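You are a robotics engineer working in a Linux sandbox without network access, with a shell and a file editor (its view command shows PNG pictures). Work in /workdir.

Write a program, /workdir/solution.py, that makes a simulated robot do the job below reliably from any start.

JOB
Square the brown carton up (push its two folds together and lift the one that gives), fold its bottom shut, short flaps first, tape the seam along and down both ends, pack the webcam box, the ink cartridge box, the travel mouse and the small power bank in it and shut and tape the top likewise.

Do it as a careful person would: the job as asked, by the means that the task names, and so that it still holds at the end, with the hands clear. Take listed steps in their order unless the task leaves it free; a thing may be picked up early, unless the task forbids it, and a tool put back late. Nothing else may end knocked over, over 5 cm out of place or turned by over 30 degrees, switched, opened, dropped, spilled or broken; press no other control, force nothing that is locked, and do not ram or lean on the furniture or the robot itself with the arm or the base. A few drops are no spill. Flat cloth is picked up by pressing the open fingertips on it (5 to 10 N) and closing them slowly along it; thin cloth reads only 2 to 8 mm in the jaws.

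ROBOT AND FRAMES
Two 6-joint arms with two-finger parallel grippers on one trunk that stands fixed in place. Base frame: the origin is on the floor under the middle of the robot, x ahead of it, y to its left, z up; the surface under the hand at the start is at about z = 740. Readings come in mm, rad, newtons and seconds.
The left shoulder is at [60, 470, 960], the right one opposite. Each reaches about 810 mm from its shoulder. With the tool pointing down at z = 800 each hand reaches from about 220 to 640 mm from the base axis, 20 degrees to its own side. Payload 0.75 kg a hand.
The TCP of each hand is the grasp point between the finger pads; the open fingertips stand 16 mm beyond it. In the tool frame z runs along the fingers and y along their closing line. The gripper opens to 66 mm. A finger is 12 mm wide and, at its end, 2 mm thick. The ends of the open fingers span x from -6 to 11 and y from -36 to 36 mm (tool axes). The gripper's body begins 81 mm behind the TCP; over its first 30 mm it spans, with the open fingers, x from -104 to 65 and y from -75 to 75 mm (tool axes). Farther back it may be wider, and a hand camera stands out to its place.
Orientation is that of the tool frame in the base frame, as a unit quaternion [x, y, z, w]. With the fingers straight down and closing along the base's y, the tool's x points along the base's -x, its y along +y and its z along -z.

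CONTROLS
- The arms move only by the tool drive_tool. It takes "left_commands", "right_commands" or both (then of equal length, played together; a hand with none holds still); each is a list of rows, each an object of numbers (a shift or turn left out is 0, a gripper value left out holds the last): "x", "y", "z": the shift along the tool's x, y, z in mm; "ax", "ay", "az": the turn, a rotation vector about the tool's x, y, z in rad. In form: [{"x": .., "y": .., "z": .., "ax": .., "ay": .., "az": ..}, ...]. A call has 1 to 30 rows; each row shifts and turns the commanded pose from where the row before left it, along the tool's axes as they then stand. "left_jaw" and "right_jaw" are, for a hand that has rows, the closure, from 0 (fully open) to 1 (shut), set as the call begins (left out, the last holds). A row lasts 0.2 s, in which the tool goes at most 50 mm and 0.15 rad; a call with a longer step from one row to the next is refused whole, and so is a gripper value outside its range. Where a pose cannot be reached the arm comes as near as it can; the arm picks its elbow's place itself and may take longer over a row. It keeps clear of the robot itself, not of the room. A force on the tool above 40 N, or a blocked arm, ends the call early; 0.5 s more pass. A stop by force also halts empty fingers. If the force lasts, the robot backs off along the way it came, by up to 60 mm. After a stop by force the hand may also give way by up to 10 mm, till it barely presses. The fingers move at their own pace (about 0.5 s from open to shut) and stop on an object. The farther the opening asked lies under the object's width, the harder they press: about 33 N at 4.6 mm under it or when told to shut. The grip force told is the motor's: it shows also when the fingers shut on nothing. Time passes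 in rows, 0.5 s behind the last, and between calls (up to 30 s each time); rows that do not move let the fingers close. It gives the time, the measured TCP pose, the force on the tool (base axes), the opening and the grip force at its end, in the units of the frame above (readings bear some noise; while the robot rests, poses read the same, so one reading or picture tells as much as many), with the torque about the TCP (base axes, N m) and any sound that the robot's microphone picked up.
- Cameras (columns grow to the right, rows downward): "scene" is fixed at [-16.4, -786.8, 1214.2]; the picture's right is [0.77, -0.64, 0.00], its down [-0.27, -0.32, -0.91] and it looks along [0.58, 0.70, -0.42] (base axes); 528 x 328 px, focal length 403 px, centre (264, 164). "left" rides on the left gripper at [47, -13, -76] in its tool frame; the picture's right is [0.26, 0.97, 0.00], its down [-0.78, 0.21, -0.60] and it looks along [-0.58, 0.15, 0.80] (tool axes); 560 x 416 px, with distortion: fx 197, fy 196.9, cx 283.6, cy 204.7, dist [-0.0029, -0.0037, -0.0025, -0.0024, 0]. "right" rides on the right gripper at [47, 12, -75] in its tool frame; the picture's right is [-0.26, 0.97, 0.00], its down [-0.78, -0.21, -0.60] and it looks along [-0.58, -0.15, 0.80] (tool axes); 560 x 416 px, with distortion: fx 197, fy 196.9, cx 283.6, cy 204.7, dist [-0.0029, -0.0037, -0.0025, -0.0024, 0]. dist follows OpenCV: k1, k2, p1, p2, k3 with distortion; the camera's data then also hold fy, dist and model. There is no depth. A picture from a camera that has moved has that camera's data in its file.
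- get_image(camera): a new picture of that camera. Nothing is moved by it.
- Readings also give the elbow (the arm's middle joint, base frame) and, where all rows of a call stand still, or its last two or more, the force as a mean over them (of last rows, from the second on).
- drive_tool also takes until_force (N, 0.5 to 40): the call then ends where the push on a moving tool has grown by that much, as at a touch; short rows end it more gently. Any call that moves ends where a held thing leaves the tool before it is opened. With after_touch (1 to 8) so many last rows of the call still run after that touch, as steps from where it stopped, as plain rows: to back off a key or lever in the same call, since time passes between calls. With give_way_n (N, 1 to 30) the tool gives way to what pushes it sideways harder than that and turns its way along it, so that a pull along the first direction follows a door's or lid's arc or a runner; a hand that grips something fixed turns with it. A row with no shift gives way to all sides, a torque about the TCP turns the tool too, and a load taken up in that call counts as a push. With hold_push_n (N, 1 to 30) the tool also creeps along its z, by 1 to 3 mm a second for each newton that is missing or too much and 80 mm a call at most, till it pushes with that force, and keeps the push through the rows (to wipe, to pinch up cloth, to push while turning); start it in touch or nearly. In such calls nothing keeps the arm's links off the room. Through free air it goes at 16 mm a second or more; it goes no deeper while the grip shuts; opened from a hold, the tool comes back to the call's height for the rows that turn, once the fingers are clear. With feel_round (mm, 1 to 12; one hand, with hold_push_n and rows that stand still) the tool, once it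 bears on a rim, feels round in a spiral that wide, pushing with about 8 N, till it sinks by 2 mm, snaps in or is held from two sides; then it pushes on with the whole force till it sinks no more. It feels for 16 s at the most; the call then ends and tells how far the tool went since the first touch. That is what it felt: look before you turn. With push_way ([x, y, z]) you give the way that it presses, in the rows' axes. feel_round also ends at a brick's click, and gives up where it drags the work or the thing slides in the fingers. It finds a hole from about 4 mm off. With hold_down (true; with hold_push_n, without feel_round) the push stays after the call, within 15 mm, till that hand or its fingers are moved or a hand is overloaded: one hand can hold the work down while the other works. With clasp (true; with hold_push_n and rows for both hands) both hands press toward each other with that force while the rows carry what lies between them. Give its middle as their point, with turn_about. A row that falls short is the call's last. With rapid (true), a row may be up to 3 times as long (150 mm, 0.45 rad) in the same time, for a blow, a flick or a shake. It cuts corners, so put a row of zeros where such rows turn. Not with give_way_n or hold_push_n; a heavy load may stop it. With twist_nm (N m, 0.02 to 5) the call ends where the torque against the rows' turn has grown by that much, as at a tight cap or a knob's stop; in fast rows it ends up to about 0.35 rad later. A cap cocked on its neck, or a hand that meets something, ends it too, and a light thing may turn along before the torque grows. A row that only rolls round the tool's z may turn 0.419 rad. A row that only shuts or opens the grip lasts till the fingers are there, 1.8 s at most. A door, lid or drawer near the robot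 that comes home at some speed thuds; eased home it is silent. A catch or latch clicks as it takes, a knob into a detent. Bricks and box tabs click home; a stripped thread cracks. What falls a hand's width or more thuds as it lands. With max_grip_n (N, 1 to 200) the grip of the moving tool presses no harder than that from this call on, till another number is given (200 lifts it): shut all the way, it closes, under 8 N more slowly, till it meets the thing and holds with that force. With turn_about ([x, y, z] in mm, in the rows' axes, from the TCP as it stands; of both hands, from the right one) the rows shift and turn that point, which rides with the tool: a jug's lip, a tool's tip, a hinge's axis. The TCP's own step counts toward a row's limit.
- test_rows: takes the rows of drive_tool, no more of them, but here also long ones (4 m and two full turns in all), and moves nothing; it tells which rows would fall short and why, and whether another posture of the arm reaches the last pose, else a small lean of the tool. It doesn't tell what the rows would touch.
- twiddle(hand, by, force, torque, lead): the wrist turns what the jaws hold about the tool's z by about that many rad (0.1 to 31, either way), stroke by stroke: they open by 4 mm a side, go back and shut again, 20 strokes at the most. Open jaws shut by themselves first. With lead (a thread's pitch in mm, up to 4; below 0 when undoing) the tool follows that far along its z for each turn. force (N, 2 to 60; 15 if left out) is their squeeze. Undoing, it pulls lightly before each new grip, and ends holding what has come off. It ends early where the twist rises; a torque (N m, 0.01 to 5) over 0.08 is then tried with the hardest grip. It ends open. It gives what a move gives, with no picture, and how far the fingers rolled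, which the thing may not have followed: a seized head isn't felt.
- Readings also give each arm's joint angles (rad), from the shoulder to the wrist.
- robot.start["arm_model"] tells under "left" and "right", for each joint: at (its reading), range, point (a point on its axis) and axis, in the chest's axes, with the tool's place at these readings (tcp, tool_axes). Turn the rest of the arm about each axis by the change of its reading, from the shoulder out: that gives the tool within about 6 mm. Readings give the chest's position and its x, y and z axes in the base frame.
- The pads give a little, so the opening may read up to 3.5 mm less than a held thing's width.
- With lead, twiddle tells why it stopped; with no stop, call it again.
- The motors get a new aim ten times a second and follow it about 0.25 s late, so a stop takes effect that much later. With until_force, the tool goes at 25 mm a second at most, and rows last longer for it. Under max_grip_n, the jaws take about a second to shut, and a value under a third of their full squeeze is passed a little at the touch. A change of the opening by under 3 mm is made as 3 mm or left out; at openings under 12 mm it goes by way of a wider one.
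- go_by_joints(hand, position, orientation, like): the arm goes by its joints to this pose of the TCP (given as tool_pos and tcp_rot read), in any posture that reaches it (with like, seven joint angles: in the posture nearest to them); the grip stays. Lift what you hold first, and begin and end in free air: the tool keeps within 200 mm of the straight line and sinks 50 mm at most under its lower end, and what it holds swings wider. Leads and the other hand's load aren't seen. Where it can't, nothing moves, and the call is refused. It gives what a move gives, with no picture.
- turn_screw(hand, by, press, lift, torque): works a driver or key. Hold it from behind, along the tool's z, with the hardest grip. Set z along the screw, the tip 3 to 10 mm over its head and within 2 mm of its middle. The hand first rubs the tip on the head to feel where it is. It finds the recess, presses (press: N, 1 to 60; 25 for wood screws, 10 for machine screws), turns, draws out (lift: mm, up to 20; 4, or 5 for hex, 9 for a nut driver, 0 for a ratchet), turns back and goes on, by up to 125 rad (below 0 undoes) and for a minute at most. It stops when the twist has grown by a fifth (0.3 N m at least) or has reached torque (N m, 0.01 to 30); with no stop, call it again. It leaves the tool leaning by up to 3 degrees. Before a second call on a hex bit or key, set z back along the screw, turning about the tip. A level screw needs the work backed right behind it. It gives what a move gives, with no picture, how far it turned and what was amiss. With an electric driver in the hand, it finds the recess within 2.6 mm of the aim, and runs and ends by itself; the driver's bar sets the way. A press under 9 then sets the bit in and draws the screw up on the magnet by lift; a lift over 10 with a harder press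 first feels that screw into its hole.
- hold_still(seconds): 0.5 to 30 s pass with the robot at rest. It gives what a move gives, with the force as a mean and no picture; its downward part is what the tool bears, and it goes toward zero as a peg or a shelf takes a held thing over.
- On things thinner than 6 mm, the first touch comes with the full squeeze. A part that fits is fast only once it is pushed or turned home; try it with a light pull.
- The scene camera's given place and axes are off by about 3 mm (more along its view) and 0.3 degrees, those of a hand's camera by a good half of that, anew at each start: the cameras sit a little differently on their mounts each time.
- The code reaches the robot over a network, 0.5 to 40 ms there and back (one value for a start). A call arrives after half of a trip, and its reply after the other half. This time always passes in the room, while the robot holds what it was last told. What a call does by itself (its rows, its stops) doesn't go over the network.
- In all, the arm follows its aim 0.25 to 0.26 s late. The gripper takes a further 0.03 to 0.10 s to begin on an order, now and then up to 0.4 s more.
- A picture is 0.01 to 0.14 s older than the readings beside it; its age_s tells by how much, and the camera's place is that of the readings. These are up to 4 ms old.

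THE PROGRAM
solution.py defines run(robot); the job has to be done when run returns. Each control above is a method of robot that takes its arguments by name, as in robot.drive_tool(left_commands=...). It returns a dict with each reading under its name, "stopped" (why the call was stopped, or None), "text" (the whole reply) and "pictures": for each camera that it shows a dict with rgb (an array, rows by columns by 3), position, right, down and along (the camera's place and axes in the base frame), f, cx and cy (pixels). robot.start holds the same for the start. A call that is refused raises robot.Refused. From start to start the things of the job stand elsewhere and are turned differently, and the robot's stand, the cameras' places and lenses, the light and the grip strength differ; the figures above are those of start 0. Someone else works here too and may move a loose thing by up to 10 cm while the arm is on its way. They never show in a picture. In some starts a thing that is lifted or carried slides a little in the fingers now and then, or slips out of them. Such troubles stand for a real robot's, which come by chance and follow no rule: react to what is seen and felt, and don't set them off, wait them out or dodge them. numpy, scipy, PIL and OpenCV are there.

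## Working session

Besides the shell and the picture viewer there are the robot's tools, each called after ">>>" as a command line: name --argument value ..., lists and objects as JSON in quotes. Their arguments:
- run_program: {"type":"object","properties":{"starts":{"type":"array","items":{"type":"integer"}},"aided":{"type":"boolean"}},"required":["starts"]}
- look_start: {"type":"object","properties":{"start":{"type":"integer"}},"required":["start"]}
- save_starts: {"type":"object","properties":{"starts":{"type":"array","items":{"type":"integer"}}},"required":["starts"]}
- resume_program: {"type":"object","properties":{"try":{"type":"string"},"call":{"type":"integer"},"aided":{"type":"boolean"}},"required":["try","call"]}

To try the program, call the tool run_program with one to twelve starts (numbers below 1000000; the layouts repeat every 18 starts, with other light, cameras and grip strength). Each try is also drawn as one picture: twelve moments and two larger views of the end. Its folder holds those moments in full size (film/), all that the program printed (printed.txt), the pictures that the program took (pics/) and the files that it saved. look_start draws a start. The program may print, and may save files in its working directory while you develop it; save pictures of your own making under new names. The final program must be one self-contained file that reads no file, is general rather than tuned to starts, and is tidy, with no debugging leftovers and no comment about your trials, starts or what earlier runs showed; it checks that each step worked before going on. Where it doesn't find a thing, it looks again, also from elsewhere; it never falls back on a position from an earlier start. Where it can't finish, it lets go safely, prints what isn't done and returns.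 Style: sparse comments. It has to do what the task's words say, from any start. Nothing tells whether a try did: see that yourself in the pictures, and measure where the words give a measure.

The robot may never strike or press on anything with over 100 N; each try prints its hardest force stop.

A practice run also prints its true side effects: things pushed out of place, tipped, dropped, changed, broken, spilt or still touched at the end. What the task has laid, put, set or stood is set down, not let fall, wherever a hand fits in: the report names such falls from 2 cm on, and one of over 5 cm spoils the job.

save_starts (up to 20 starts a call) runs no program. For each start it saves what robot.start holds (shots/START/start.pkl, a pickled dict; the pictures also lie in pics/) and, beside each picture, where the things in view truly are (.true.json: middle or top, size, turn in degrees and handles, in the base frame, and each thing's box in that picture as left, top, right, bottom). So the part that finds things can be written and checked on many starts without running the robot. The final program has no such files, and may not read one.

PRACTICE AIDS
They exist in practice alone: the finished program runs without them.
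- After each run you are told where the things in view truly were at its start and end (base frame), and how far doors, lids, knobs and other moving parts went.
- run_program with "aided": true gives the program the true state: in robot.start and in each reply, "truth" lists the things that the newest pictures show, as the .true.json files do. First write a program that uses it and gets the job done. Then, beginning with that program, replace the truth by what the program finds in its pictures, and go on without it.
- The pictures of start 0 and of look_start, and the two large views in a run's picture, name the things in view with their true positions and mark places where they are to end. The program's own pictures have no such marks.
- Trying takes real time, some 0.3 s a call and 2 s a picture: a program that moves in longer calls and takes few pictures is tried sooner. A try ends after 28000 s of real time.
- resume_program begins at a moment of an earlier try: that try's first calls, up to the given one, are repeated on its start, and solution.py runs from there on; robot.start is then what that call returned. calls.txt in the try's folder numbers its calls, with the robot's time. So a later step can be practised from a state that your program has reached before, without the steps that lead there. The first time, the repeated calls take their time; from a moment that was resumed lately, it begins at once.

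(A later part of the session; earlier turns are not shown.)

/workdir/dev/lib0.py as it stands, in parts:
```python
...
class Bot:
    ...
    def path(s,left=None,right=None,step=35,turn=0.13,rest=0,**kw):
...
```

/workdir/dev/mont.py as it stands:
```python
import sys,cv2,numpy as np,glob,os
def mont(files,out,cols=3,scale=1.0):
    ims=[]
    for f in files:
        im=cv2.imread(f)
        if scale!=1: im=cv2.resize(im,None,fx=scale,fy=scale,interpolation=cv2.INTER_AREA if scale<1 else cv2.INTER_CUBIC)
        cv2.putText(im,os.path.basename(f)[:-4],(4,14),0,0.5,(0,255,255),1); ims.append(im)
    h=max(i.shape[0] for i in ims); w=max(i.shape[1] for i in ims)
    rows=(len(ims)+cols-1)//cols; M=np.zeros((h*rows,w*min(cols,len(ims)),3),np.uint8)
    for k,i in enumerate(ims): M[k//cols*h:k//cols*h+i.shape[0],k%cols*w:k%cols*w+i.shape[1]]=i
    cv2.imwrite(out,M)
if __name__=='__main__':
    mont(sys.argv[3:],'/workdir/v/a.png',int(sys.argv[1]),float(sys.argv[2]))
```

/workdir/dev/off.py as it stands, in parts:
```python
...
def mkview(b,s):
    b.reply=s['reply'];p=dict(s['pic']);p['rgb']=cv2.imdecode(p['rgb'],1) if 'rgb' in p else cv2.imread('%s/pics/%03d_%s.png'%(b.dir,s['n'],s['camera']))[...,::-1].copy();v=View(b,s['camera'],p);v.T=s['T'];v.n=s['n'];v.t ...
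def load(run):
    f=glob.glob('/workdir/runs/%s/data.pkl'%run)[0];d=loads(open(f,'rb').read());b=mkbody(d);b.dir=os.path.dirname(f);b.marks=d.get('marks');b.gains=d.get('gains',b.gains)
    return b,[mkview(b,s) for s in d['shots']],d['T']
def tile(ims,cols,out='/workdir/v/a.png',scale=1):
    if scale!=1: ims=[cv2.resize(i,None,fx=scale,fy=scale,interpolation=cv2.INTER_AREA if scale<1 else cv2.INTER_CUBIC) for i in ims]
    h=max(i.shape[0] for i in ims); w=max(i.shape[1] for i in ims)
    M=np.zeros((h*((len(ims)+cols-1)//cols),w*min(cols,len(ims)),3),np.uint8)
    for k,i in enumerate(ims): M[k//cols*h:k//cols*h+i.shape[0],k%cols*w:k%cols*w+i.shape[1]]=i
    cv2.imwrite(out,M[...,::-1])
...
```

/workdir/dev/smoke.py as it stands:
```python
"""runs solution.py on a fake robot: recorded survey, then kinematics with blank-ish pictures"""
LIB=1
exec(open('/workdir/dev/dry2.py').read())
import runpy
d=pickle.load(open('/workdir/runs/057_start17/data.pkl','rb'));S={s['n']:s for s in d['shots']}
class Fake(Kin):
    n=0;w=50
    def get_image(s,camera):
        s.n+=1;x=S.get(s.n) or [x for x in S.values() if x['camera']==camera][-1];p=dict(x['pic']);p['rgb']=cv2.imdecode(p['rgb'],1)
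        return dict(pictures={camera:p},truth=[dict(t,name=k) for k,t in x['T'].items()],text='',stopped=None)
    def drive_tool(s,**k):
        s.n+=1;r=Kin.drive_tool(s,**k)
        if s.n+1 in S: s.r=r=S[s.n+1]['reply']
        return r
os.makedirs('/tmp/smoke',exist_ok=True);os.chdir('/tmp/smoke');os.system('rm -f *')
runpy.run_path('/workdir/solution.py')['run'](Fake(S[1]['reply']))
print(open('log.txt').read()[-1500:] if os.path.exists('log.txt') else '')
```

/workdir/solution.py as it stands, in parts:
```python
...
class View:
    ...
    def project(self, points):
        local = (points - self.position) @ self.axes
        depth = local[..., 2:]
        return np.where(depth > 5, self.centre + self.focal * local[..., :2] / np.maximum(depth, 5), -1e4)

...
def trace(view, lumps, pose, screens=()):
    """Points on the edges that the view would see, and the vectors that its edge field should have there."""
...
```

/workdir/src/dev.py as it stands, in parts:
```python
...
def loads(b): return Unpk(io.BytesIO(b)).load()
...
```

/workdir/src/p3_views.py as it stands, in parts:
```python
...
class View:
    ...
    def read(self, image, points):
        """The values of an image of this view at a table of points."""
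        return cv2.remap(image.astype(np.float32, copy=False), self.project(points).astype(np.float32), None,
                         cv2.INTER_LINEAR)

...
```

>>> run_program --starts '[17,0,8]' --aided true

```text
start 17: the program ran to its end; ended at 535 s after 416 calls; force stops 0; side effects: none; picture: runs/059_start17/film.png
truly, at the start (base frame, mm): brown carton middle [430.0, -156.0, 742.0], turned -78.0 degrees; webcam box middle [330.0, 61.0, 765.0], turned -174.0 degrees; brown carton inside top [386.0, -165.0, 818.0], turned -78.0 degrees; ink cartridge box middle [507.0, 255.0, 764.0], turned 125.0 degrees; travel mouse middle [452.0, 78.0, 756.0], turned -115.0 degrees; small power bank middle [588.0, 127.0, 751.0], turned 7.0 degrees; brown carton left wall middle [422.0, -122.0, 748.0], turned to 2.0 degrees (shut 90.0, open 0.0); brown carton left bottom flap middle [339.0, -139.0, 748.0], turned to 0.0 degrees (shut 90.0, open 0.0); brown carton back bottom flap middle [374.0, -321.0, 751.0], turned to 0.0 degrees (shut 90.0, open 0.0); brown carton front bottom flap middle [343.0, -175.0, 742.0], turned to 0.0 degrees (shut 90.0, open 0.0); brown carton back wall middle [461.0, -303.0, 751.0], turned to 178.0 degrees (shut 90.0, open 0.0); brown carton left top flap middle [505.0, -104.0, 748.0], turned to 0.0 degrees (shut 90.0, open 0.0); brown carton right bottom flap middle [385.0, -355.0, 744.0], turned to -0.0 degrees (shut 90.0, open 0.0); brown carton right wall middle [468.0, -337.0, 744.0], turned to 2.0 degrees (shut 90.0, open 0.0); brown carton front top flap middle [517.0, -138.0, 742.0], turned to 0.0 degrees (shut 90.0, open 0.0); brown carton back top flap middle [548.0, -284.0, 751.0], turned to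 0.0 degrees (shut 90.0, open 0.0)
truly, at the end (base frame, mm): brown carton middle [345.0, -107.0, 866.0], turned -40.0 degrees; webcam box middle [492.0, 398.0, 765.0], turned 91.0 degrees; brown carton inside top [394.0, -48.0, 911.0], turned -40.0 degrees; ink cartridge box middle [507.0, 255.0, 764.0], turned 125.0 degrees; travel mouse middle [396.0, 348.0, 756.0], turned 4.0 degrees; small power bank middle [300.0, 357.0, 751.0], turned -93.0 degrees; brown carton left bottom flap middle [337.0, 0.0, 913.0], turned to 90.0 degrees (shut 90.0, open 0.0); brown carton front bottom flap middle [369.0, -77.0, 917.0], turned to 90.1 degrees (shut 90.0, open 0.0); brown carton back bottom flap middle [418.0, -18.0, 917.0], turned to 90.3 degrees (shut 90.0, open 0.0); brown carton left wall middle [308.0, 24.0, 866.0], turned to 90.2 degrees (shut 90.0, open 0.0); brown carton right bottom flap middle [450.0, -95.0, 913.0], turned to 90.0 degrees (shut 90.0, open 0.0); brown carton back wall middle [443.0, 12.0, 866.0], turned to 89.8 degrees (shut 90.0, open 0.0); brown carton right wall middle [480.0, -119.0, 866.0], turned to 90.2 degrees (shut 90.0, open 0.0); brown carton left top flap middle [308.0, 24.0, 782.0], turned to 0.0 degrees (shut 90.0, open 0.0); brown carton front top flap middle [345.0, -106.0, 778.0], turned to 0.9 degrees (shut 90.0, open 0.0); brown carton back top flap middle [442.0, 11.0, 778.0], turned to 1.9 degrees (shut 90.0, open 0.0)
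truly, parts that move: brown carton left wall turns from 90 (shut) to 0 (open) degrees: 2 at the start, 2 to 135 on the way, 90.2 at the end; brown carton left bottom flap turns from 90 (shut) to 0 (open) degrees: 0 at the start, 0 to 151 on the way, 90 at the end; brown carton back bottom flap turns from 90 (shut) to 0 (open) degrees: 0 at the start, -11.4 to 90.5 on the way, 90.3 at the end; brown carton front bottom flap turns from 90 (shut) to 0 (open) degrees: 0 at the start, -7 to 90.5 on the way, 90.1 at the end; brown carton back wall turns from 90 (shut) to 0 (open) degrees: 178 at the start, 45 to 178 on the way, 89.8 at the end; brown carton left top flap turns from 90 (shut) to 0 (open) degrees: 0 at the start, 0 to 0 on the way, 0 at the end; brown carton right bottom flap turns from 90 (shut) to 0 (open) degrees: -0 at the start, -0 to 150.8 on the way, 90 at the end; brown carton right wall turns from 90 (shut) to 0 (open) degrees: 2 at the start, 2 to 135 on the way, 90.2 at the end

start 0: the program ran to its end; ended at 253 s after 206 calls; force stops 0; side effects: none; picture: runs/059_start0/film.png
truly, at the start (base frame, mm): brown carton middle [432.0, -212.0, 742.0], turned -89.0 degrees; webcam box middle [571.0, 35.0, 765.0], turned 45.0 degrees; brown carton inside top [387.0, -213.0, 818.0], turned -89.0 degrees; ink cartridge box middle [605.0, 148.0, 764.0], turned -34.0 degrees; travel mouse middle [428.0, -31.0, 756.0], turned 2.0 degrees; small power bank middle [442.0, 138.0, 751.0], turned -98.0 degrees; brown carton back wall middle [435.0, -361.0, 751.0], turned to 178.0 degrees (shut 90.0, open 0.0); brown carton back bottom flap middle [346.0, -363.0, 751.0], turned to 0.0 degrees (shut 90.0, open 0.0); brown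 carton right wall middle [436.0, -397.0, 744.0], turned to 2.0 degrees (shut 90.0, open 0.0); brown carton back top flap middle [524.0, -359.0, 751.0], turned to 0.0 degrees (shut 90.0, open 0.0); brown carton right bottom flap middle [351.0, -398.0, 744.0], turned to -0.0 degrees (shut 90.0, open 0.0); brown carton right top flap middle [521.0, -395.0, 744.0], turned to -0.0 degrees (shut 90.0, open 0.0); brown carton left wall middle [431.0, -176.0, 748.0], turned to 2.0 degrees (shut 90.0, open 0.0); brown carton front bottom flap middle [343.0, -213.0, 742.0], turned to 0.0 degrees (shut 90.0, open 0.0); brown carton front top flap middle [520.0, -210.0, 742.0], turned to 0.0 degrees (shut 90.0, open 0.0); brown carton left bottom flap middle [346.0, -178.0, 748.0], turned to 0.0 degrees (shut 90.0, open 0.0)
truly, at the end (base frame, mm): brown carton middle [432.0, -212.0, 742.0], turned -89.0 degrees; webcam box middle [571.0, 35.0, 765.0], turned 45.0 degrees; brown carton inside top [387.0, -213.0, 818.0], turned -89.0 degrees; ink cartridge box middle [605.0, 148.0, 764.0], turned -34.0 degrees; travel mouse middle [428.0, -31.0, 756.0], turned 2.0 degrees; small power bank middle [433.0, 293.0, 751.0], turned -98.0 degrees; brown carton back bottom flap middle [346.0, -363.0, 751.0], turned to 0.0 degrees (shut 90.0, open 0.0); brown carton right bottom flap middle [351.0, -398.0, 744.0], turned to -0.0 degrees (shut 90.0, open 0.0); brown carton back wall middle [435.0, -361.0, 751.0], turned to 178.0 degrees (shut 90.0, open 0.0); brown carton right wall middle [436.0, -397.0, 744.0], turned to 2.0 degrees (shut 90.0, open 0.0); folded red t-shirt middle [471.0, 492.0, 764.0], turned -95.0 degrees; brown carton front bottom flap middle [343.0, -213.0,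 742.0], turned to 0.0 degrees (shut 90.0, open 0.0); brown carton left bottom flap middle [346.0, -178.0, 748.0], turned to 0.0 degrees (shut 90.0, open 0.0); folded cream t-shirt middle [477.0, 541.0, 750.0], turned -94.0 degrees; brown carton back top flap middle [524.0, -359.0, 751.0], turned to 0.0 degrees (shut 90.0, open 0.0); brown carton right top flap middle [521.0, -395.0, 744.0], turned to -0.0 degrees (shut 90.0, open 0.0)
truly, parts that move: brown carton back wall turns from 90 (shut) to 0 (open) degrees: 178 at the start, 178 to 178 on the way, 178 at the end; brown carton back bottom flap turns from 90 (shut) to 0 (open) degrees: 0 at the start, 0 to 0 on the way, 0 at the end; brown carton right wall turns from 90 (shut) to 0 (open) degrees: 2 at the start, 2 to 2 on the way, 2 at the end; brown carton back top flap turns from 90 (shut) to 0 (open) degrees: 0 at the start, 0 to 0 on the way, 0 at the end; brown carton right bottom flap turns from 90 (shut) to 0 (open) degrees: -0 at the start, -0 to -0 on the way, -0 at the end; brown carton right top flap turns from 90 (shut) to 0 (open) degrees: -0 at the start, -0 to -0 on the way, -0 at the end; brown carton left wall turns from 90 (shut) to 0 (open) degrees: 2 at the start, 2 to 2 on the way, 2 at the end; brown carton front bottom flap turns from 90 (shut) to 0 (open) degrees: 0 at the start, 0 to 0 on the way, 0 at the end

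start 8: the program ran to its end; ended at 263 s after 257 calls; force stops 0; side effects: none; picture: runs/059_start8/film.png
truly, at the start (base frame, mm): brown carton middle [434.0, -68.0, 742.0], turned -61.0 degrees; webcam box middle [614.0, 366.0, 765.0], turned -97.0 degrees; brown carton inside top [395.0, -90.0, 818.0], turned -61.0 degrees; ink cartridge box middle [332.0, 173.0, 764.0], turned 7.0 degrees; travel mouse middle [474.0, 183.0, 756.0], turned -59.0 degrees; small power bank middle [583.0, 162.0, 751.0], turned -104.0 degrees; brown carton left bottom flap middle [343.0, -79.0, 748.0], turned to 0.0 degrees (shut 90.0, open 0.0); brown carton front bottom flap middle [356.0, -112.0, 742.0], turned to 0.0 degrees (shut 90.0, open 0.0); brown carton left wall middle [417.0, -38.0, 748.0], turned to 2.0 degrees (shut 90.0, open 0.0); brown carton back bottom flap middle [429.0, -243.0, 751.0], turned to 0.0 degrees (shut 90.0, open 0.0); brown carton left top flap middle [491.0, 4.0, 748.0], turned to 0.0 degrees (shut 90.0, open 0.0); brown carton front top flap middle [512.0, -25.0, 742.0], turned to 0.0 degrees (shut 90.0, open 0.0); brown carton back wall middle [507.0, -199.0, 751.0], turned to 178.0 degrees (shut 90.0, open 0.0); brown carton right bottom flap middle [450.0, -271.0, 744.0], turned to -0.0 degrees (shut 90.0, open 0.0); brown carton right wall middle [524.0, -230.0, 744.0], turned to 2.0 degrees (shut 90.0, open 0.0); brown carton back top flap middle [584.0, -156.0, 751.0], turned to 0.0 degrees (shut 90.0, open 0.0)
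truly, at the end (base frame, mm): brown carton middle [434.0, -68.0, 742.0], turned -61.0 degrees; webcam box middle [614.0, 366.0, 765.0], turned -97.0 degrees; brown carton inside top [395.0, -90.0, 818.0], turned -61.0 degrees; ink cartridge box middle [332.0, 173.0, 764.0], turned 7.0 degrees; travel mouse middle [433.0, 271.0, 756.0], turned -88.0 degrees; small power bank middle [583.0, 162.0, 751.0], turned -104.0 degrees; brown carton back bottom flap middle [429.0, -243.0, 751.0], turned to 0.0 degrees (shut 90.0, open 0.0); brown carton right bottom flap middle [450.0, -271.0, 744.0], turned to -0.0 degrees (shut 90.0, open 0.0); brown carton front bottom flap middle [356.0, -112.0, 742.0], turned to 0.0 degrees (shut 90.0, open 0.0); brown carton left bottom flap middle [343.0, -79.0, 748.0], turned to 0.0 degrees (shut 90.0, open 0.0); brown carton back wall middle [507.0, -199.0, 751.0], turned to 178.0 degrees (shut 90.0, open 0.0); brown carton right wall middle [524.0, -230.0, 744.0], turned to 2.0 degrees (shut 90.0, open 0.0); brown carton left top flap middle [491.0, 4.0, 748.0], turned to 0.0 degrees (shut 90.0, open 0.0); brown carton left wall middle [417.0, -38.0, 748.0], turned to 2.0 degrees (shut 90.0, open 0.0); blue tape gun middle [516.0, -468.0, 769.0], turned 14.0 degrees; brown carton front top flap middle [512.0, -25.0, 742.0], turned to 0.0 degrees (shut 90.0, open 0.0)
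truly, parts that move: brown carton left bottom flap turns from 90 (shut) to 0 (open) degrees: 0 at the start, 0 to 0 on the way, 0 at the end; brown carton front bottom flap turns from 90 (shut) to 0 (open) degrees: 0 at the start, 0 to 0 on the way, 0 at the end; brown carton left wall turns from 90 (shut) to 0 (open) degrees: 2 at the start, 2 to 2 on the way, 2 at the end; brown carton back bottom flap turns from 90 (shut) to 0 (open) degrees: 0 at the start, 0 to 0 on the way, 0 at the end; brown carton left top flap turns from 90 (shut) to 0 (open) degrees: 0 at the start, 0 to 0 on the way, 0 at the end; brown carton front top flap turns from 90 (shut) to 0 (open) degrees: 0 at the start, 0 to 0 on the way, 0 at the end; brown carton back wall turns from 90 (shut) to 0 (open) degrees: 178 at the start, 178 to 178 on the way, 178 at the end; brown carton right bottom flap turns from 90 (shut) to 0 (open) degrees: -0 at the start, -0 to -0 on the way, -0 at the end
```

```bash
cd /workdir; cut -c1-230 runs/059_start17/log.txt | grep -v '^ *$' | head -150
```

```text
== survey call 0 clock 0.0 real 0
== clear call 29 clock 29.9 real 99
  37 64s item travel 140 cpu 0.2 ([451.0, 77.0], 154) ('err', [-1.0, -1.0], -1, 0)
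  44 70s item travel 45 cpu 0.2 ([452.0, 78.0], 151) ('err', [0.0, -0.0], -4, 0)
  51 75s item travel 45 cpu 0.3 ([452.0, 77.0], 151) ('err', [-0.0, -1.0], -4, 0)
  63 96s item travel 140 cpu 0.3 ([396.0, 346.0], 96) ('err', [0.0, -2.0], 2, 0)
  67 99s item webcam 140 cpu 0.4 ([330.0, 60.0], 5) ('err', [-0.0, -1.0], -1, 0)
  73 106s item webcam 45 cpu 0.5 ([330.0, 60.0], 5) ('err', [-0.0, -1.0], -1, 0)
  79 110s item webcam 45 cpu 0.4 ([330.0, 60.0], 5) ('err', [0.0, -1.0], -1, 0)
  91 130s item webcam 140 cpu 0.3 ([494.0, 397.0], 91) ('err', [2.0, -1.0], 0, 0)
  95 133s item small  140 cpu 0.4 ([587.0, 126.0], 6) ('err', [-1.0, -1.0], -1, 0)
  101 139s item small  45 cpu 0.4 ([571.0, 122.0], 8) ('err', [-17.0, -5.0], 1, 0)
  107 143s item small  45 cpu 0.2 ([591.0, 125.0], 6) ('err', [3.0, -2.0], -1, 0)
  112 148s item small  140 cpu 0.4 ([587.0, 125.0], 6) ('err', [-1.0, -2.0], -1, 0)
  119 154s item small  45 cpu 0.4 ([583.0, 123.0], 7) ('err', [-5.0, -4.0], 0, 0)
  126 159s item small  45 cpu 0.4 ([642.0, 156.0], 117) ('err', [54.0, 29.0], -70, 0)
  131 164s item small  140 cpu 0.4 ([588.0, 126.0], 7) ('err', [0.0, -1.0], 0, 0)
  137 170s item small  45 cpu 0.4 ([584.0, 123.0], 7) ('err', [-4.0, -4.0], 0, 0)
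  144 175s item small  45 cpu 0.4 ([645.0, 153.0], 133) ('err', [57.0, 26.0], -54, 0)
  149 180s item small  140 cpu 0.4 ([588.0, 126.0], 7) ('err', [0.0, -1.0], 0, 0)
  155 186s item small  45 cpu 0.4 ([584.0, 123.0], 7) ('err', [-4.0, -4.0], 0, 0)
  162 191s item small  45 cpu 0.4 ([643.0, 149.0], 116) ('err', [55.0, 22.0], -71, 0)
  167 196s item small  140 cpu 0.4 ([588.0, 126.0], 7) ('err', [0.0, -1.0], 0, 0)
  174 203s item small  45 cpu 0.4 ([579.0, 123.0], 8) ('err', [-9.0, -4.0], 1, 0)
  181 208s item small  45 cpu 0.4 ([606.0, 145.0], 78) ('err', [18.0, 18.0], 71, 0)
  186 213s item small  140 cpu 0.4 ([587.0, 126.0], 6) ('err', [-1.0, -1.0], -1, 0)
  193 220s item small  45 cpu 0.4 ([583.0, 123.0], 7) ('err', [-5.0, -4.0], 0, 0)
  200 225s item small  45 cpu 0.4 ([640.0, 156.0], 136) ('err', [52.0, 29.0], -51, 0)
  205 230s item small  140 cpu 0.4 ([589.0, 126.0], 8) ('err', [1.0, -1.0], 1, 0)
  212 237s item small  45 cpu 0.4 ([584.0, 123.0], 7) ('err', [-4.0, -4.0], 0, 0)
  219 242s item small  45 cpu 0.4 ([598.0, 128.0], 9) ('err', [10.0, 1.0], 2, 0)
  231 263s item small  140 cpu 0.4 ([301.0, 347.0], 87) ('err', [1.0, -10.0], 0, 0)
== square call 231 clock 263.1 real 383
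  235 268s shear q 0.54 cpu 1.2  [ 445.4 -231.2  746.3] yaw -78.4 tilt 0 sh 2 up [0, 0, 0, 0] lo [0, 0, 0, 0]
            err [ 0.3 -1.5 -0.2] -0.3 true [ 445.1 -229.8  746.5] yaw -78.1 tilt 1 sh 2 up [0, 0, 0, 0] lo [0, 0, 0, 0]
  243 280s locate q 0.56 cpu 0.7  [ 383.5 -103.7  746.3] yaw -87.7 tilt 0 sh 2 up [0, 0, 0, 0] lo [0, 0, 0, 0]
            err [-0.1 -1.6  0.3] 0.2 true [ 383.6 -102.   746. ] yaw -87.9 tilt 1 sh 2 up [0, 0, 0, 0] lo [0, 0, 0, 0]
  261 305s shear q 0.65 cpu 1.3  [387.9 -19.8 818.7] yaw -89.5 tilt 0 sh 90 up [0, 0, 0, 0] lo [0, 0, 0, 0]
            err [-0.6 -3.8  0.2] -0.7 true [388.5 -16.  818.5] yaw -88.8 tilt 0 sh 89 up [0, 0, 0, 0] lo [0, 0, 0, 0]
  273 329s shear q 0.59 cpu 1.2  [390.1 -71.1 818.4] yaw -89.1 tilt 0 sh 85 up [0, 0, 0, 0] lo [0, 0, 0, 0]
            err [-1.1 -2.3 -0.1] -0.3 true [391.2 -68.8 818.5] yaw -88.8 tilt 0 sh 87 up [0, 0, 0, 0] lo [0, 0, 0, 0]
== stand call 273 clock 328.6 real 481
  288 352s locate q 0.45 cpu 0.6  [381.7 -55.9 866.5] yaw -29.2 tilt 0 sh 90 up [0, 0, 0, 0] lo [0, 0, 0, 0]
            err [-8.7  3.3  0.1] 0.3 true [390.4 -59.3 866.4] yaw -29.5 tilt 0 sh 99 up [0, 0, -1, 0] lo [0, 0, 0, 1]
== close call 288 clock 352.4 real 510
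  292 355s flaps q 0.46 cpu 1.5  [380.4 -55.8 866.5] yaw -28.9 tilt 0 sh 90 up [2, -12, 0, 0] lo [0, 0, 0, 0]
        BAD err [-10.1   3.5   0. ] 0.6 true [390.5 -59.2 866.5] yaw -29.5 tilt 0 sh 99 up [0, 0, -1, 0] lo [0, 0, 0, 1]
  305 378s flaps q 0.44 cpu 1.4  [397.9 -66.9 866.5] yaw -30.0 tilt 0 sh 99 up [97, 32, -1, 0] lo [0, 0, 0, 0]
        BAD err [ 5.9 -6.9  0. ] -0.1 true [392.  -60.  866.5] yaw -29.9 tilt 0 sh 93 up [96, 97, -1, -1] lo [0, 0, 2, 0]
  325 407s flaps q 0.62 cpu 1.7  [402.2 -50.6 866.5] yaw -35.3 tilt 0 sh 93 up [96, 97, 54, 91] lo [0, 0, 0, 0]
            err [-0.4  1.   0.1] 0.3 true [402.5 -51.7 866.4] yaw -35.6 tilt 0 sh 90 up [93, 93, 53, 90] lo [0, 0, 0, 6]
  333 419s flaps q 0.68 cpu 1.6  [400.1 -52.9 866.5] yaw -32.6 tilt 0 sh 93 up [90, 90, 90, 88] lo [0, 0, 0, 0]
            err [0.1 2.5 0.4] 3.7 true [400.  -55.4 866.1] yaw -36.3 tilt 0 sh 90 up [90, 90, 90, 90] lo [0, 0, 0, 8]
== seal call 333 clock 419.0 real 603
  351 451s gun in hand q 0.54 
        true roller [121.6 -56.1  63.9] est [118.  -72.8  69.7] lean 1 side -18 in hand err [ 1.5  1.5 -9.9] piv 28/30 pinch [ 39.    0.1 -15.1] op 19 box [ 0.9 -1.8] -3.7
   BAD
  356 454s gun in hand q 0.71 
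        true roller [94.4  7.1 35.8] est [96.2 -8.3 38.9] lean 4 side -0 in hand err [ 1.3 -0.  -8.8] piv 29/30 pinch [ 38.   -0.  -15.4] op 19 box [ 1.1 -1.6] -3.6
   !! 358 457.5 None ['heard: rip']
  359 458s roll (98, 12, 5, (0, -14))
        true roller [96.4 11.3 11.9] est [98.9  3.3 14.6] lean 6 side 2 in hand err [-2.  -0.6 -2.6] piv 29/28 pinch [ 37.5   0.4 -15.7] op 19 box [ 1.3 -1.4] -3.5
   !! 360 459.9 None ['heard: rip, rip']
  361 460s roll (20, 12, 8, (0, -14))
        true roller [22.4 -0.  11.8] est [26.1 -0.2 14.5] lean 9 side 2 in hand err [-3.3 -2.3  0.6] piv 29/27 pinch [ 37.3   0.3 -15.5] op 19 box [ 1.3 -1.4] -3.5
   !! 362 461.9 None ['heard: snap']
  367 465s flaps q 0.59 cpu 1.3  [402.8 -51.3 866.5] yaw -36.3 tilt 0 sh 93 up [90, 90, 88, 87] lo [0, 0, 0, 0]
            err [ 2.1 -1.2  0. ] -0.8 true [400.7 -50.1 866.5] yaw -35.6 tilt 0 sh 90 up [90, 90, 90, 90] lo [0, 0, 0, 2]
  375 478s roll (124, -52, 0, (-8, 0))
        true roller [127.   17.7 -57.2] est [ 96.1   6.6 -51. ] lean 11 side 1 in hand err [  0.2  27.7 -16.7] piv 29/32 pinch [ 36.5  -0.1 -17. ] op 22 box [-1.3 -0.2] 0.5
   !! 376 479.3 None ['heard: rip']
  377 479s roll (124, -5, 0, (-8, 0))
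        true roller [127.1  10.4 -21.1] est [ 94.8  -3.  -14.9] lean 12 side 0 in hand err [  1.6  28.7 -19. ] piv 29/33 pinch [ 36.7  -0.5 -16.9] op 22 box [-1.6 -0.2] 0.6
   !! 378 481.7 None ['heard: rip, rip, snap']
  379 482s roll (100, 12, 4, (0, -15))
        true roller [125.    9.3 -30.4] est [112.8  -7.8 -23.8] lean 7 side 3 in hand err [  2.6   9.  -19.4] piv 29/33 pinch [ 36.    0.5 -17.6] op 19 box [-1.3 -0.2] 0.5
   !! 380 483.9 None ['heard: rip']
  381 484s roll (35, 12, 8, (0, -15))
        true roller [127.5   9.  -23.4] est [ 80.6  -8.7 -22.1] lean 24 side 2 in hand err [  2.8  41.6 -25.6] piv 29/35 pinch [ 34.5  -0.5 -17.9] op 24 box [-1.7 -0.2] 0.6
   !! 382 486.3 None ['heard: rip, rip']
  383 486s roll (-35, 12, 14, (0, -15))
        true roller [46.1 30.8 13.4] est [-24.1   7.4   1.5] lean 35 side 7 in hand err [  2.3  63.  -23.3] piv 29/34 pinch [ 33.3  -1.2 -18. ] op 28 box [-8.9  1.5] -4.0
   !! 384 488.7 None ['heard: rip, rip']
  385 489s roll (-104, 12, 20, (0, -15))
        true roller [-32.7  20.2  13.5] est [-95.6   1.   -0.8] lean 39 side 7 in hand err [  2.8  55.1 -25.1] piv 29/34 pinch [ 33.9  -0.6 -17.7] op 26 box [-9.   1.5] -4.1
   !! 386 492.5 None ['heard: rip, rip']
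  387 492s roll (-135, -14, 60)
        true roller [-98.4  15.4  14.2] est [-119.5    5.1    5.1] lean 67 side 6 in hand err [ -0.5  13.1 -17.1] piv 29/32 pinch [ 34.9   0.4 -18.7] op 19 box [-8.9  1.5] -4.0
   !! 388 494.5 None ['heard: rip']
  389 494s roll (-124, -14, 64, (10, 0))
        true roller [-40.5  17.9  13.5] est [-59.2   0.7   4.8] lean 70 side 7 in hand err [  1.7  11.3 -18.7] piv 29/33 pinch [ 35.9   0.5 -18.5] op 19 box [-8.8  1.5] -4.0
   !! 390 495.7 None ['heard: rip']
  391 496s roll (-124, -34, 64, (10, 0))
        true roller [-38.1  18.3  13.7] est [-58.1   3.6   4. ] lean 71 side 7 in hand err [ -0.5  12.5 -17.1] piv 29/32 pinch [ 34.9   0.9 -18.2] op 19 box [-8.8  1.5] -4.0
   !! 392 497.0 None ['heard: rip']
  393 497s roll (-124, -56, 64, (10, 0))
        true roller [-30.6  20.3  13.1] est [-55.7   4.8  -8.1] lean 75 side 8 in hand err [ -0.5  24.8 -19.1] piv 29/33 pinch [ 34.8   0.  -18.9] op 21 box [-8.8  1.5] -4.0
   !! 394 500.6 None ['heard: rip']
   !! 400 507.0 None ['heard: snap']
  413 534s locate q 0.52 cpu 0.5  [396.  -52.3 866.5] yaw -39.7 tilt 0 sh 93 up [90, 90, 88, 87] lo [0, 0, 0, 0]
            err [ 2.  -4.8  0. ] -0.0 true [394.  -47.5 866.5] yaw -39.7 tilt 0 sh 90 up [90, 90, 90, 90] lo [0, 0, 2, 1]
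== tip call 413 clock 534.4 real 774
FAILED tip Traceback (most recent call last):
  File "solution.py", line 1627, in devrun
    f();dump()
    ~^^
  File "solution.py", line 1227, in tip_over
    self.travel(**poses(start.spot, start.yaw, 0, 50, lift=80), left_jaw=0, right_jaw=1)
    ~~~~~~~~~~~^^^^^^^^^^^^^^^^^^^^^^^^^^^^^^^^^^^^^^^^^^^^^^^^^^^^^^^^^^^^^^^^^^^^^^^^^
  File "solution.py", line 868, in travel
    self.body.travel(**ways)
    ~~~~~~~~~~~~~~~~^^^^^^^^
  File "solution.py", line 332, in travel
    way = self.swing(hand, pose)
  File "solution.py", line 313, in swing
    raise Setback('a pose is out of reach')
<run_path>.Setback: a pose is out of reach
   true [394.  -47.5 866.5] yaw -39.7 tilt 0 sh 90 up [90, 90, 90, 90] lo [0, 0, 2, 1]
end call 416 clock 534.4 real 777
```

```bash
cd /workdir; ls runs/059_start17/pics | grep png | sed -n '150,220p' | tr '\n' ' '; python dev/mont.py 3 1 runs/059_start17/pics/{349,350,351,354,355,356,411,412,413}_*.png; for s in 0 8; do cut -c1-200 runs/059_start$s/log.txt | tail -22; done
```

```text
358_right.png 359_scene.png 366_left.png 367_right.png 368_scene.png 371_left.png 372_right.png 373_scene.png 376_scene.png 378_scene.png 382_left.png 383_right.png 384_scene.png 392_scene.png 394_scene.png 396_scene.png 398_scene.png 400_scene.png 402_scene.png 404_scene.png 406_scene.png 408_scene.png 410_scene.png 414_left.png 415_right.png 416_scene.png 429_left.png 430_right.png 431_scene.png 432_left.png 433_right.png 434_scene.png   154 197s item small  140 cpu 0.5 ([429.0, 290.0], 101) ('err', [-5.0, 4.0], 0, 0)
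  158 199s item small  140 cpu 0.4 ([329.0, 211.0], 1) ('err', [-105.0, -75.0], 80, 0)
  164 205s item small  45 cpu 0.3 ([317.0, 257.0], 1) ('err', [-117.0, -29.0], 80, 0)
  169 209s item small  140 cpu 0.5 ([431.0, 282.0], 99) ('err', [-3.0, -4.0], -2, 0)
  175 218s item small  45 cpu 0.6 ([433.0, 296.0], 102) ('err', [-1.0, 10.0], 1, 0)
  182 223s item small  45 cpu 0.5 ([432.0, 290.0], 107) ('err', [-2.0, 4.0], 6, 0)
  195 246s item small  140 cpu 0.5 None [433.0, 293.0, 751.0]
  199 249s item small  200 cpu 0.6 None [433.0, 293.0, 751.0]
  203 252s item small  450 cpu 0.6 None [433.0, 293.0, 751.0]
FAILED clear Traceback (most recent call last):
  File "solution.py", line 1627, in devrun
    f();dump()
    ~^^
  File "solution.py", line 1045, in clear_table
    self.search_item(item.name)
    ~~~~~~~~~~~~~~~~^^^^^^^^^^^
  File "solution.py", line 918, in search_item
    raise Setback(f'the {name} is not found')
<run_path>.Setback: the small power bank is not found

   true [ 433.2 -286.2  746.4] yaw -88.6 tilt 1 sh 2 up [0, 0, 0, 0] lo [0, 0, 0, 0]
end call 206 clock 252.1 real 391
  174 189s item travel 140 cpu 0.2 ([429.0, 267.0], -6) ('err', [-4.0, -4.0], -2, 0)
  180 194s item travel 45 cpu 0.3 ([429.0, 267.0], -5) ('err', [-4.0, -4.0], -1, 0)
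  186 198s item travel 45 cpu 0.3 ([430.0, 267.0], 174) ('err', [-3.0, -4.0], -2, 0)
  198 213s item travel 140 cpu 0.2 ([430.0, 267.0], -2) ('err', [-3.0, -4.0], -3, 0)
  202 214s item travel 140 cpu 0.2 ([430.0, 267.0], 0) ('err', [-3.0, -4.0], -1, 0)
  208 219s item travel 45 cpu 0.3 ([429.0, 266.0], 0) ('err', [-4.0, -5.0], -1, 0)
  214 223s item travel 45 cpu 0.2 ([430.0, 267.0], -3) ('err', [-3.0, -4.0], -4, 0)
  227 239s item travel 140 cpu 0.2 ([427.0, 268.0], 1) ('err', [-3.0, -4.0], -3, 0)
  231 240s item travel 140 cpu 0.2 ([426.0, 269.0], 2) ('err', [-4.0, -3.0], -2, 0)
  237 246s item travel 45 cpu 0.3 ([426.0, 268.0], 3) ('err', [-4.0, -4.0], -1, 0)
  242 248s item travel 45 cpu 0.3 ([427.0, 268.0], 2) ('err', [-3.0, -4.0], -2, 0)
  254 263s item travel 140 cpu 0.2 ([430.0, 268.0], 1) ('err', [-3.0, -3.0], -1, 0)
FAILED clear Traceback (most recent call last):
  File "solution.py", line 1627, in devrun
    f();dump()
    ~^^
  File "solution.py", line 1046, in clear_table
    raise Setback('the things are still in the way')
<run_path>.Setback: the things are still in the way

   true [ 470.6 -134.3  746.1] yaw -60.9 tilt 1 sh 2 up [0, 0, 0, 0] lo [0, 0, 0, 0]
end call 257 clock 262.9 real 422[ WARN:0@0.033] global loadsave.cpp:275 findDecoder imread_('runs/059_start17/pics/351_*.png'): can't open/read file: check file path/integrity
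[ WARN:0@0.039] global loadsave.cpp:275 findDecoder imread_('runs/059_start17/pics/355_*.png'): can't open/read file: check file path/integrity
[ WARN:0@0.039] global loadsave.cpp:275 findDecoder imread_('runs/059_start17/pics/356_*.png'): can't open/read file: check file path/integrity
[ WARN:0@0.039] global loadsave.cpp:275 findDecoder imread_('runs/059_start17/pics/411_*.png'): can't open/read file: check file path/integrity
[ WARN:0@0.039] global loadsave.cpp:275 findDecoder imread_('runs/059_start17/pics/412_*.png'): can't open/read file: check file path/integrity
[ WARN:0@0.039] global loadsave.cpp:275 findDecoder imread_('runs/059_start17/pics/413_*.png'): can't open/read file: check file path/integrity
Traceback (most recent call last):
  File "/workdir/dev/mont.py", line 13, in <module>
    mont(sys.argv[3:],'/workdir/v/a.png',int(sys.argv[1]),float(sys.argv[2]))
    ~~~~^^^^^^^^^^^^^^^^^^^^^^^^^^^^^^^^^^^^^^^^^^^^^^^^^^^^^^^^^^^^^^^^^^^^^
  File "/workdir/dev/mont.py", line 8, in mont
    h=max(i.shape[0] for i in ims); w=max(i.shape[1] for i in ims)
  File "/workdir/dev/mont.py", line 8, in <genexpr>
    h=max(i.shape[0] for i in ims); w=max(i.shape[1] for i in ims)
          ^^^^^^^
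AttributeError: 'NoneType' object has no attribute 'shape'
```

View /workdir/v/a.png

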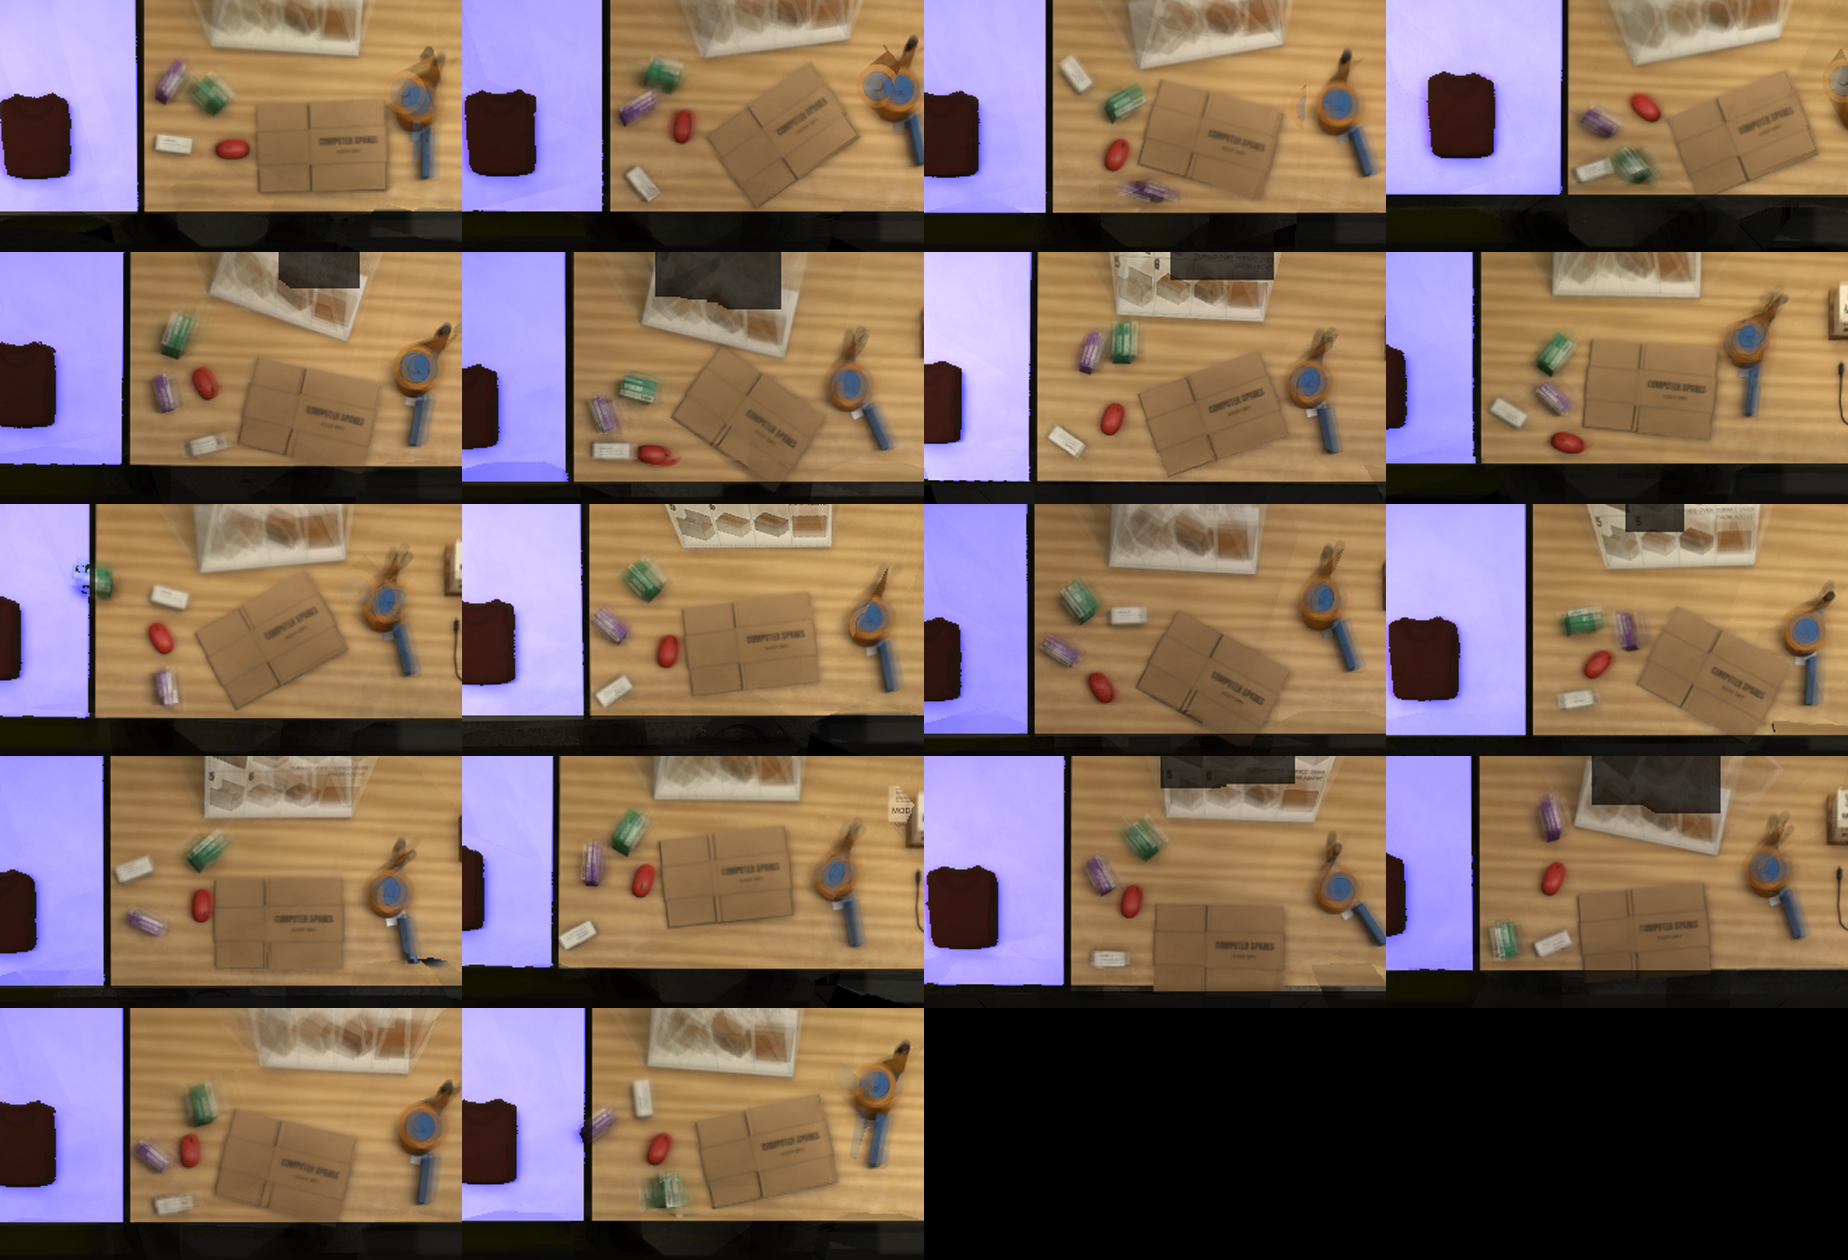

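```bash
cd /workdir; export OMP_NUM_THREADS=1 OPENBLAS_NUM_THREADS=1; python - <<'E'
exec(open('/workdir/dev/off.py').read())
d=loads(open('runs/059_start17/data.pkl','rb').read())
F=[f for f in sorted(glob.glob('runs/059_start17/pics/*.png')) if '000_' not in f]
print(len(F),len(d['shots']))
last=0
for f,s in zip(F,d['shots']):
    k=int(os.path.basename(f)[:3])-s['n']
    if k!=last or s['camera'] not in f: print(os.path.basename(f),s['n'],s['camera']);last=k
E
sed -n '100,112p' runs/059_start17/calls.txt; wc -l runs/059_start17/calls.txt
```

```text
178 178
007_left.png 6 left
014_left.png 12 left
021_left.png 18 left
028_left.png 24 left
036_left.png 31 left
048_left.png 42 left
070_left.png 61 left
081_left.png 71 left
101_left.png 89 left
242_left.png 229 left
285_left.png 271 left
301_left.png 286 left
319_left.png 303 left
340_left.png 323 left
429_left.png 411 left
100 139.0 s get_image
101 139.0 s get_image
102 140.4 s drive_tool
103 141.3 s drive_tool
104 142.7 s drive_tool
105 142.7 s get_image
106 142.8 s get_image
107 142.8 s get_image
108 144.8 s drive_tool
109 147.5 s drive_tool
110 147.6 s get_image
111 147.6 s get_image
112 147.7 s get_image
416 runs/059_start17/calls.txt
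```

```bash
cd /workdir; export OMP_NUM_THREADS=1 OPENBLAS_NUM_THREADS=1; python - <<'E'
s=open('dev/off.py').read()
s=s.replace("cv2.imread('%s/pics/%03d_%s.png'%(b.dir,s['n'],s['camera']))","cv2.imread(s['file'])")
s=s.replace("def load(run):","def load(run,lo=0,hi=9999,tag=None):")
s=s.replace("    return b,[mkview(b,s) for s in d['shots']],d['T']","""    F=sorted(glob.glob(b.dir+'/pics/*.png'),key=lambda f:int(os.path.basename(f).split('_')[0]))
    for s,f in zip(d['shots'][::-1],F[::-1]): s['file']=f
    return b,[mkview(b,s) for s in d['shots'] if lo<=s['n']<=hi and tag in(None,s['tag'])],d['T']""")
s=s.replace("v.n=s['n'];","v.n=s['n'];v.n0=s.get('n0');")
s+='''
def overlay(v,lumps,pose,col=(255,255,0),im=None,screens=()):
    im=v.rgb.copy() if im is None else im
    for p in v.project(trace(v,lumps,pose,screens)[0]).round().astype(int): im[p[1],p[0]]=col
    return im
def label(im,t): im=im.copy();cv2.putText(im,str(t),(4,14),0,.5,(255,255,0),1,cv2.LINE_AA);return im
'''
open('dev/off.py','w').write(s)
open('dev/pics.py','w').write('''exec(open('/workdir/dev/off.py').read())
"pics.py RUN cols scale n n n..."
N=[]
for a in sys.argv[4:]: N+=list(range(int(a.split('-')[0]),int(a.split('-')[-1])+1))
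b,V,T=load(sys.argv[1],min(N),max(N))
tile([label(v.rgb,v.n) for v in V if v.n in N],int(sys.argv[2]),scale=float(sys.argv[3]))
''')
E
python dev/pics.py 059_start17 3 1 349-351 354-356 411-413
```

```text
(no output)
```

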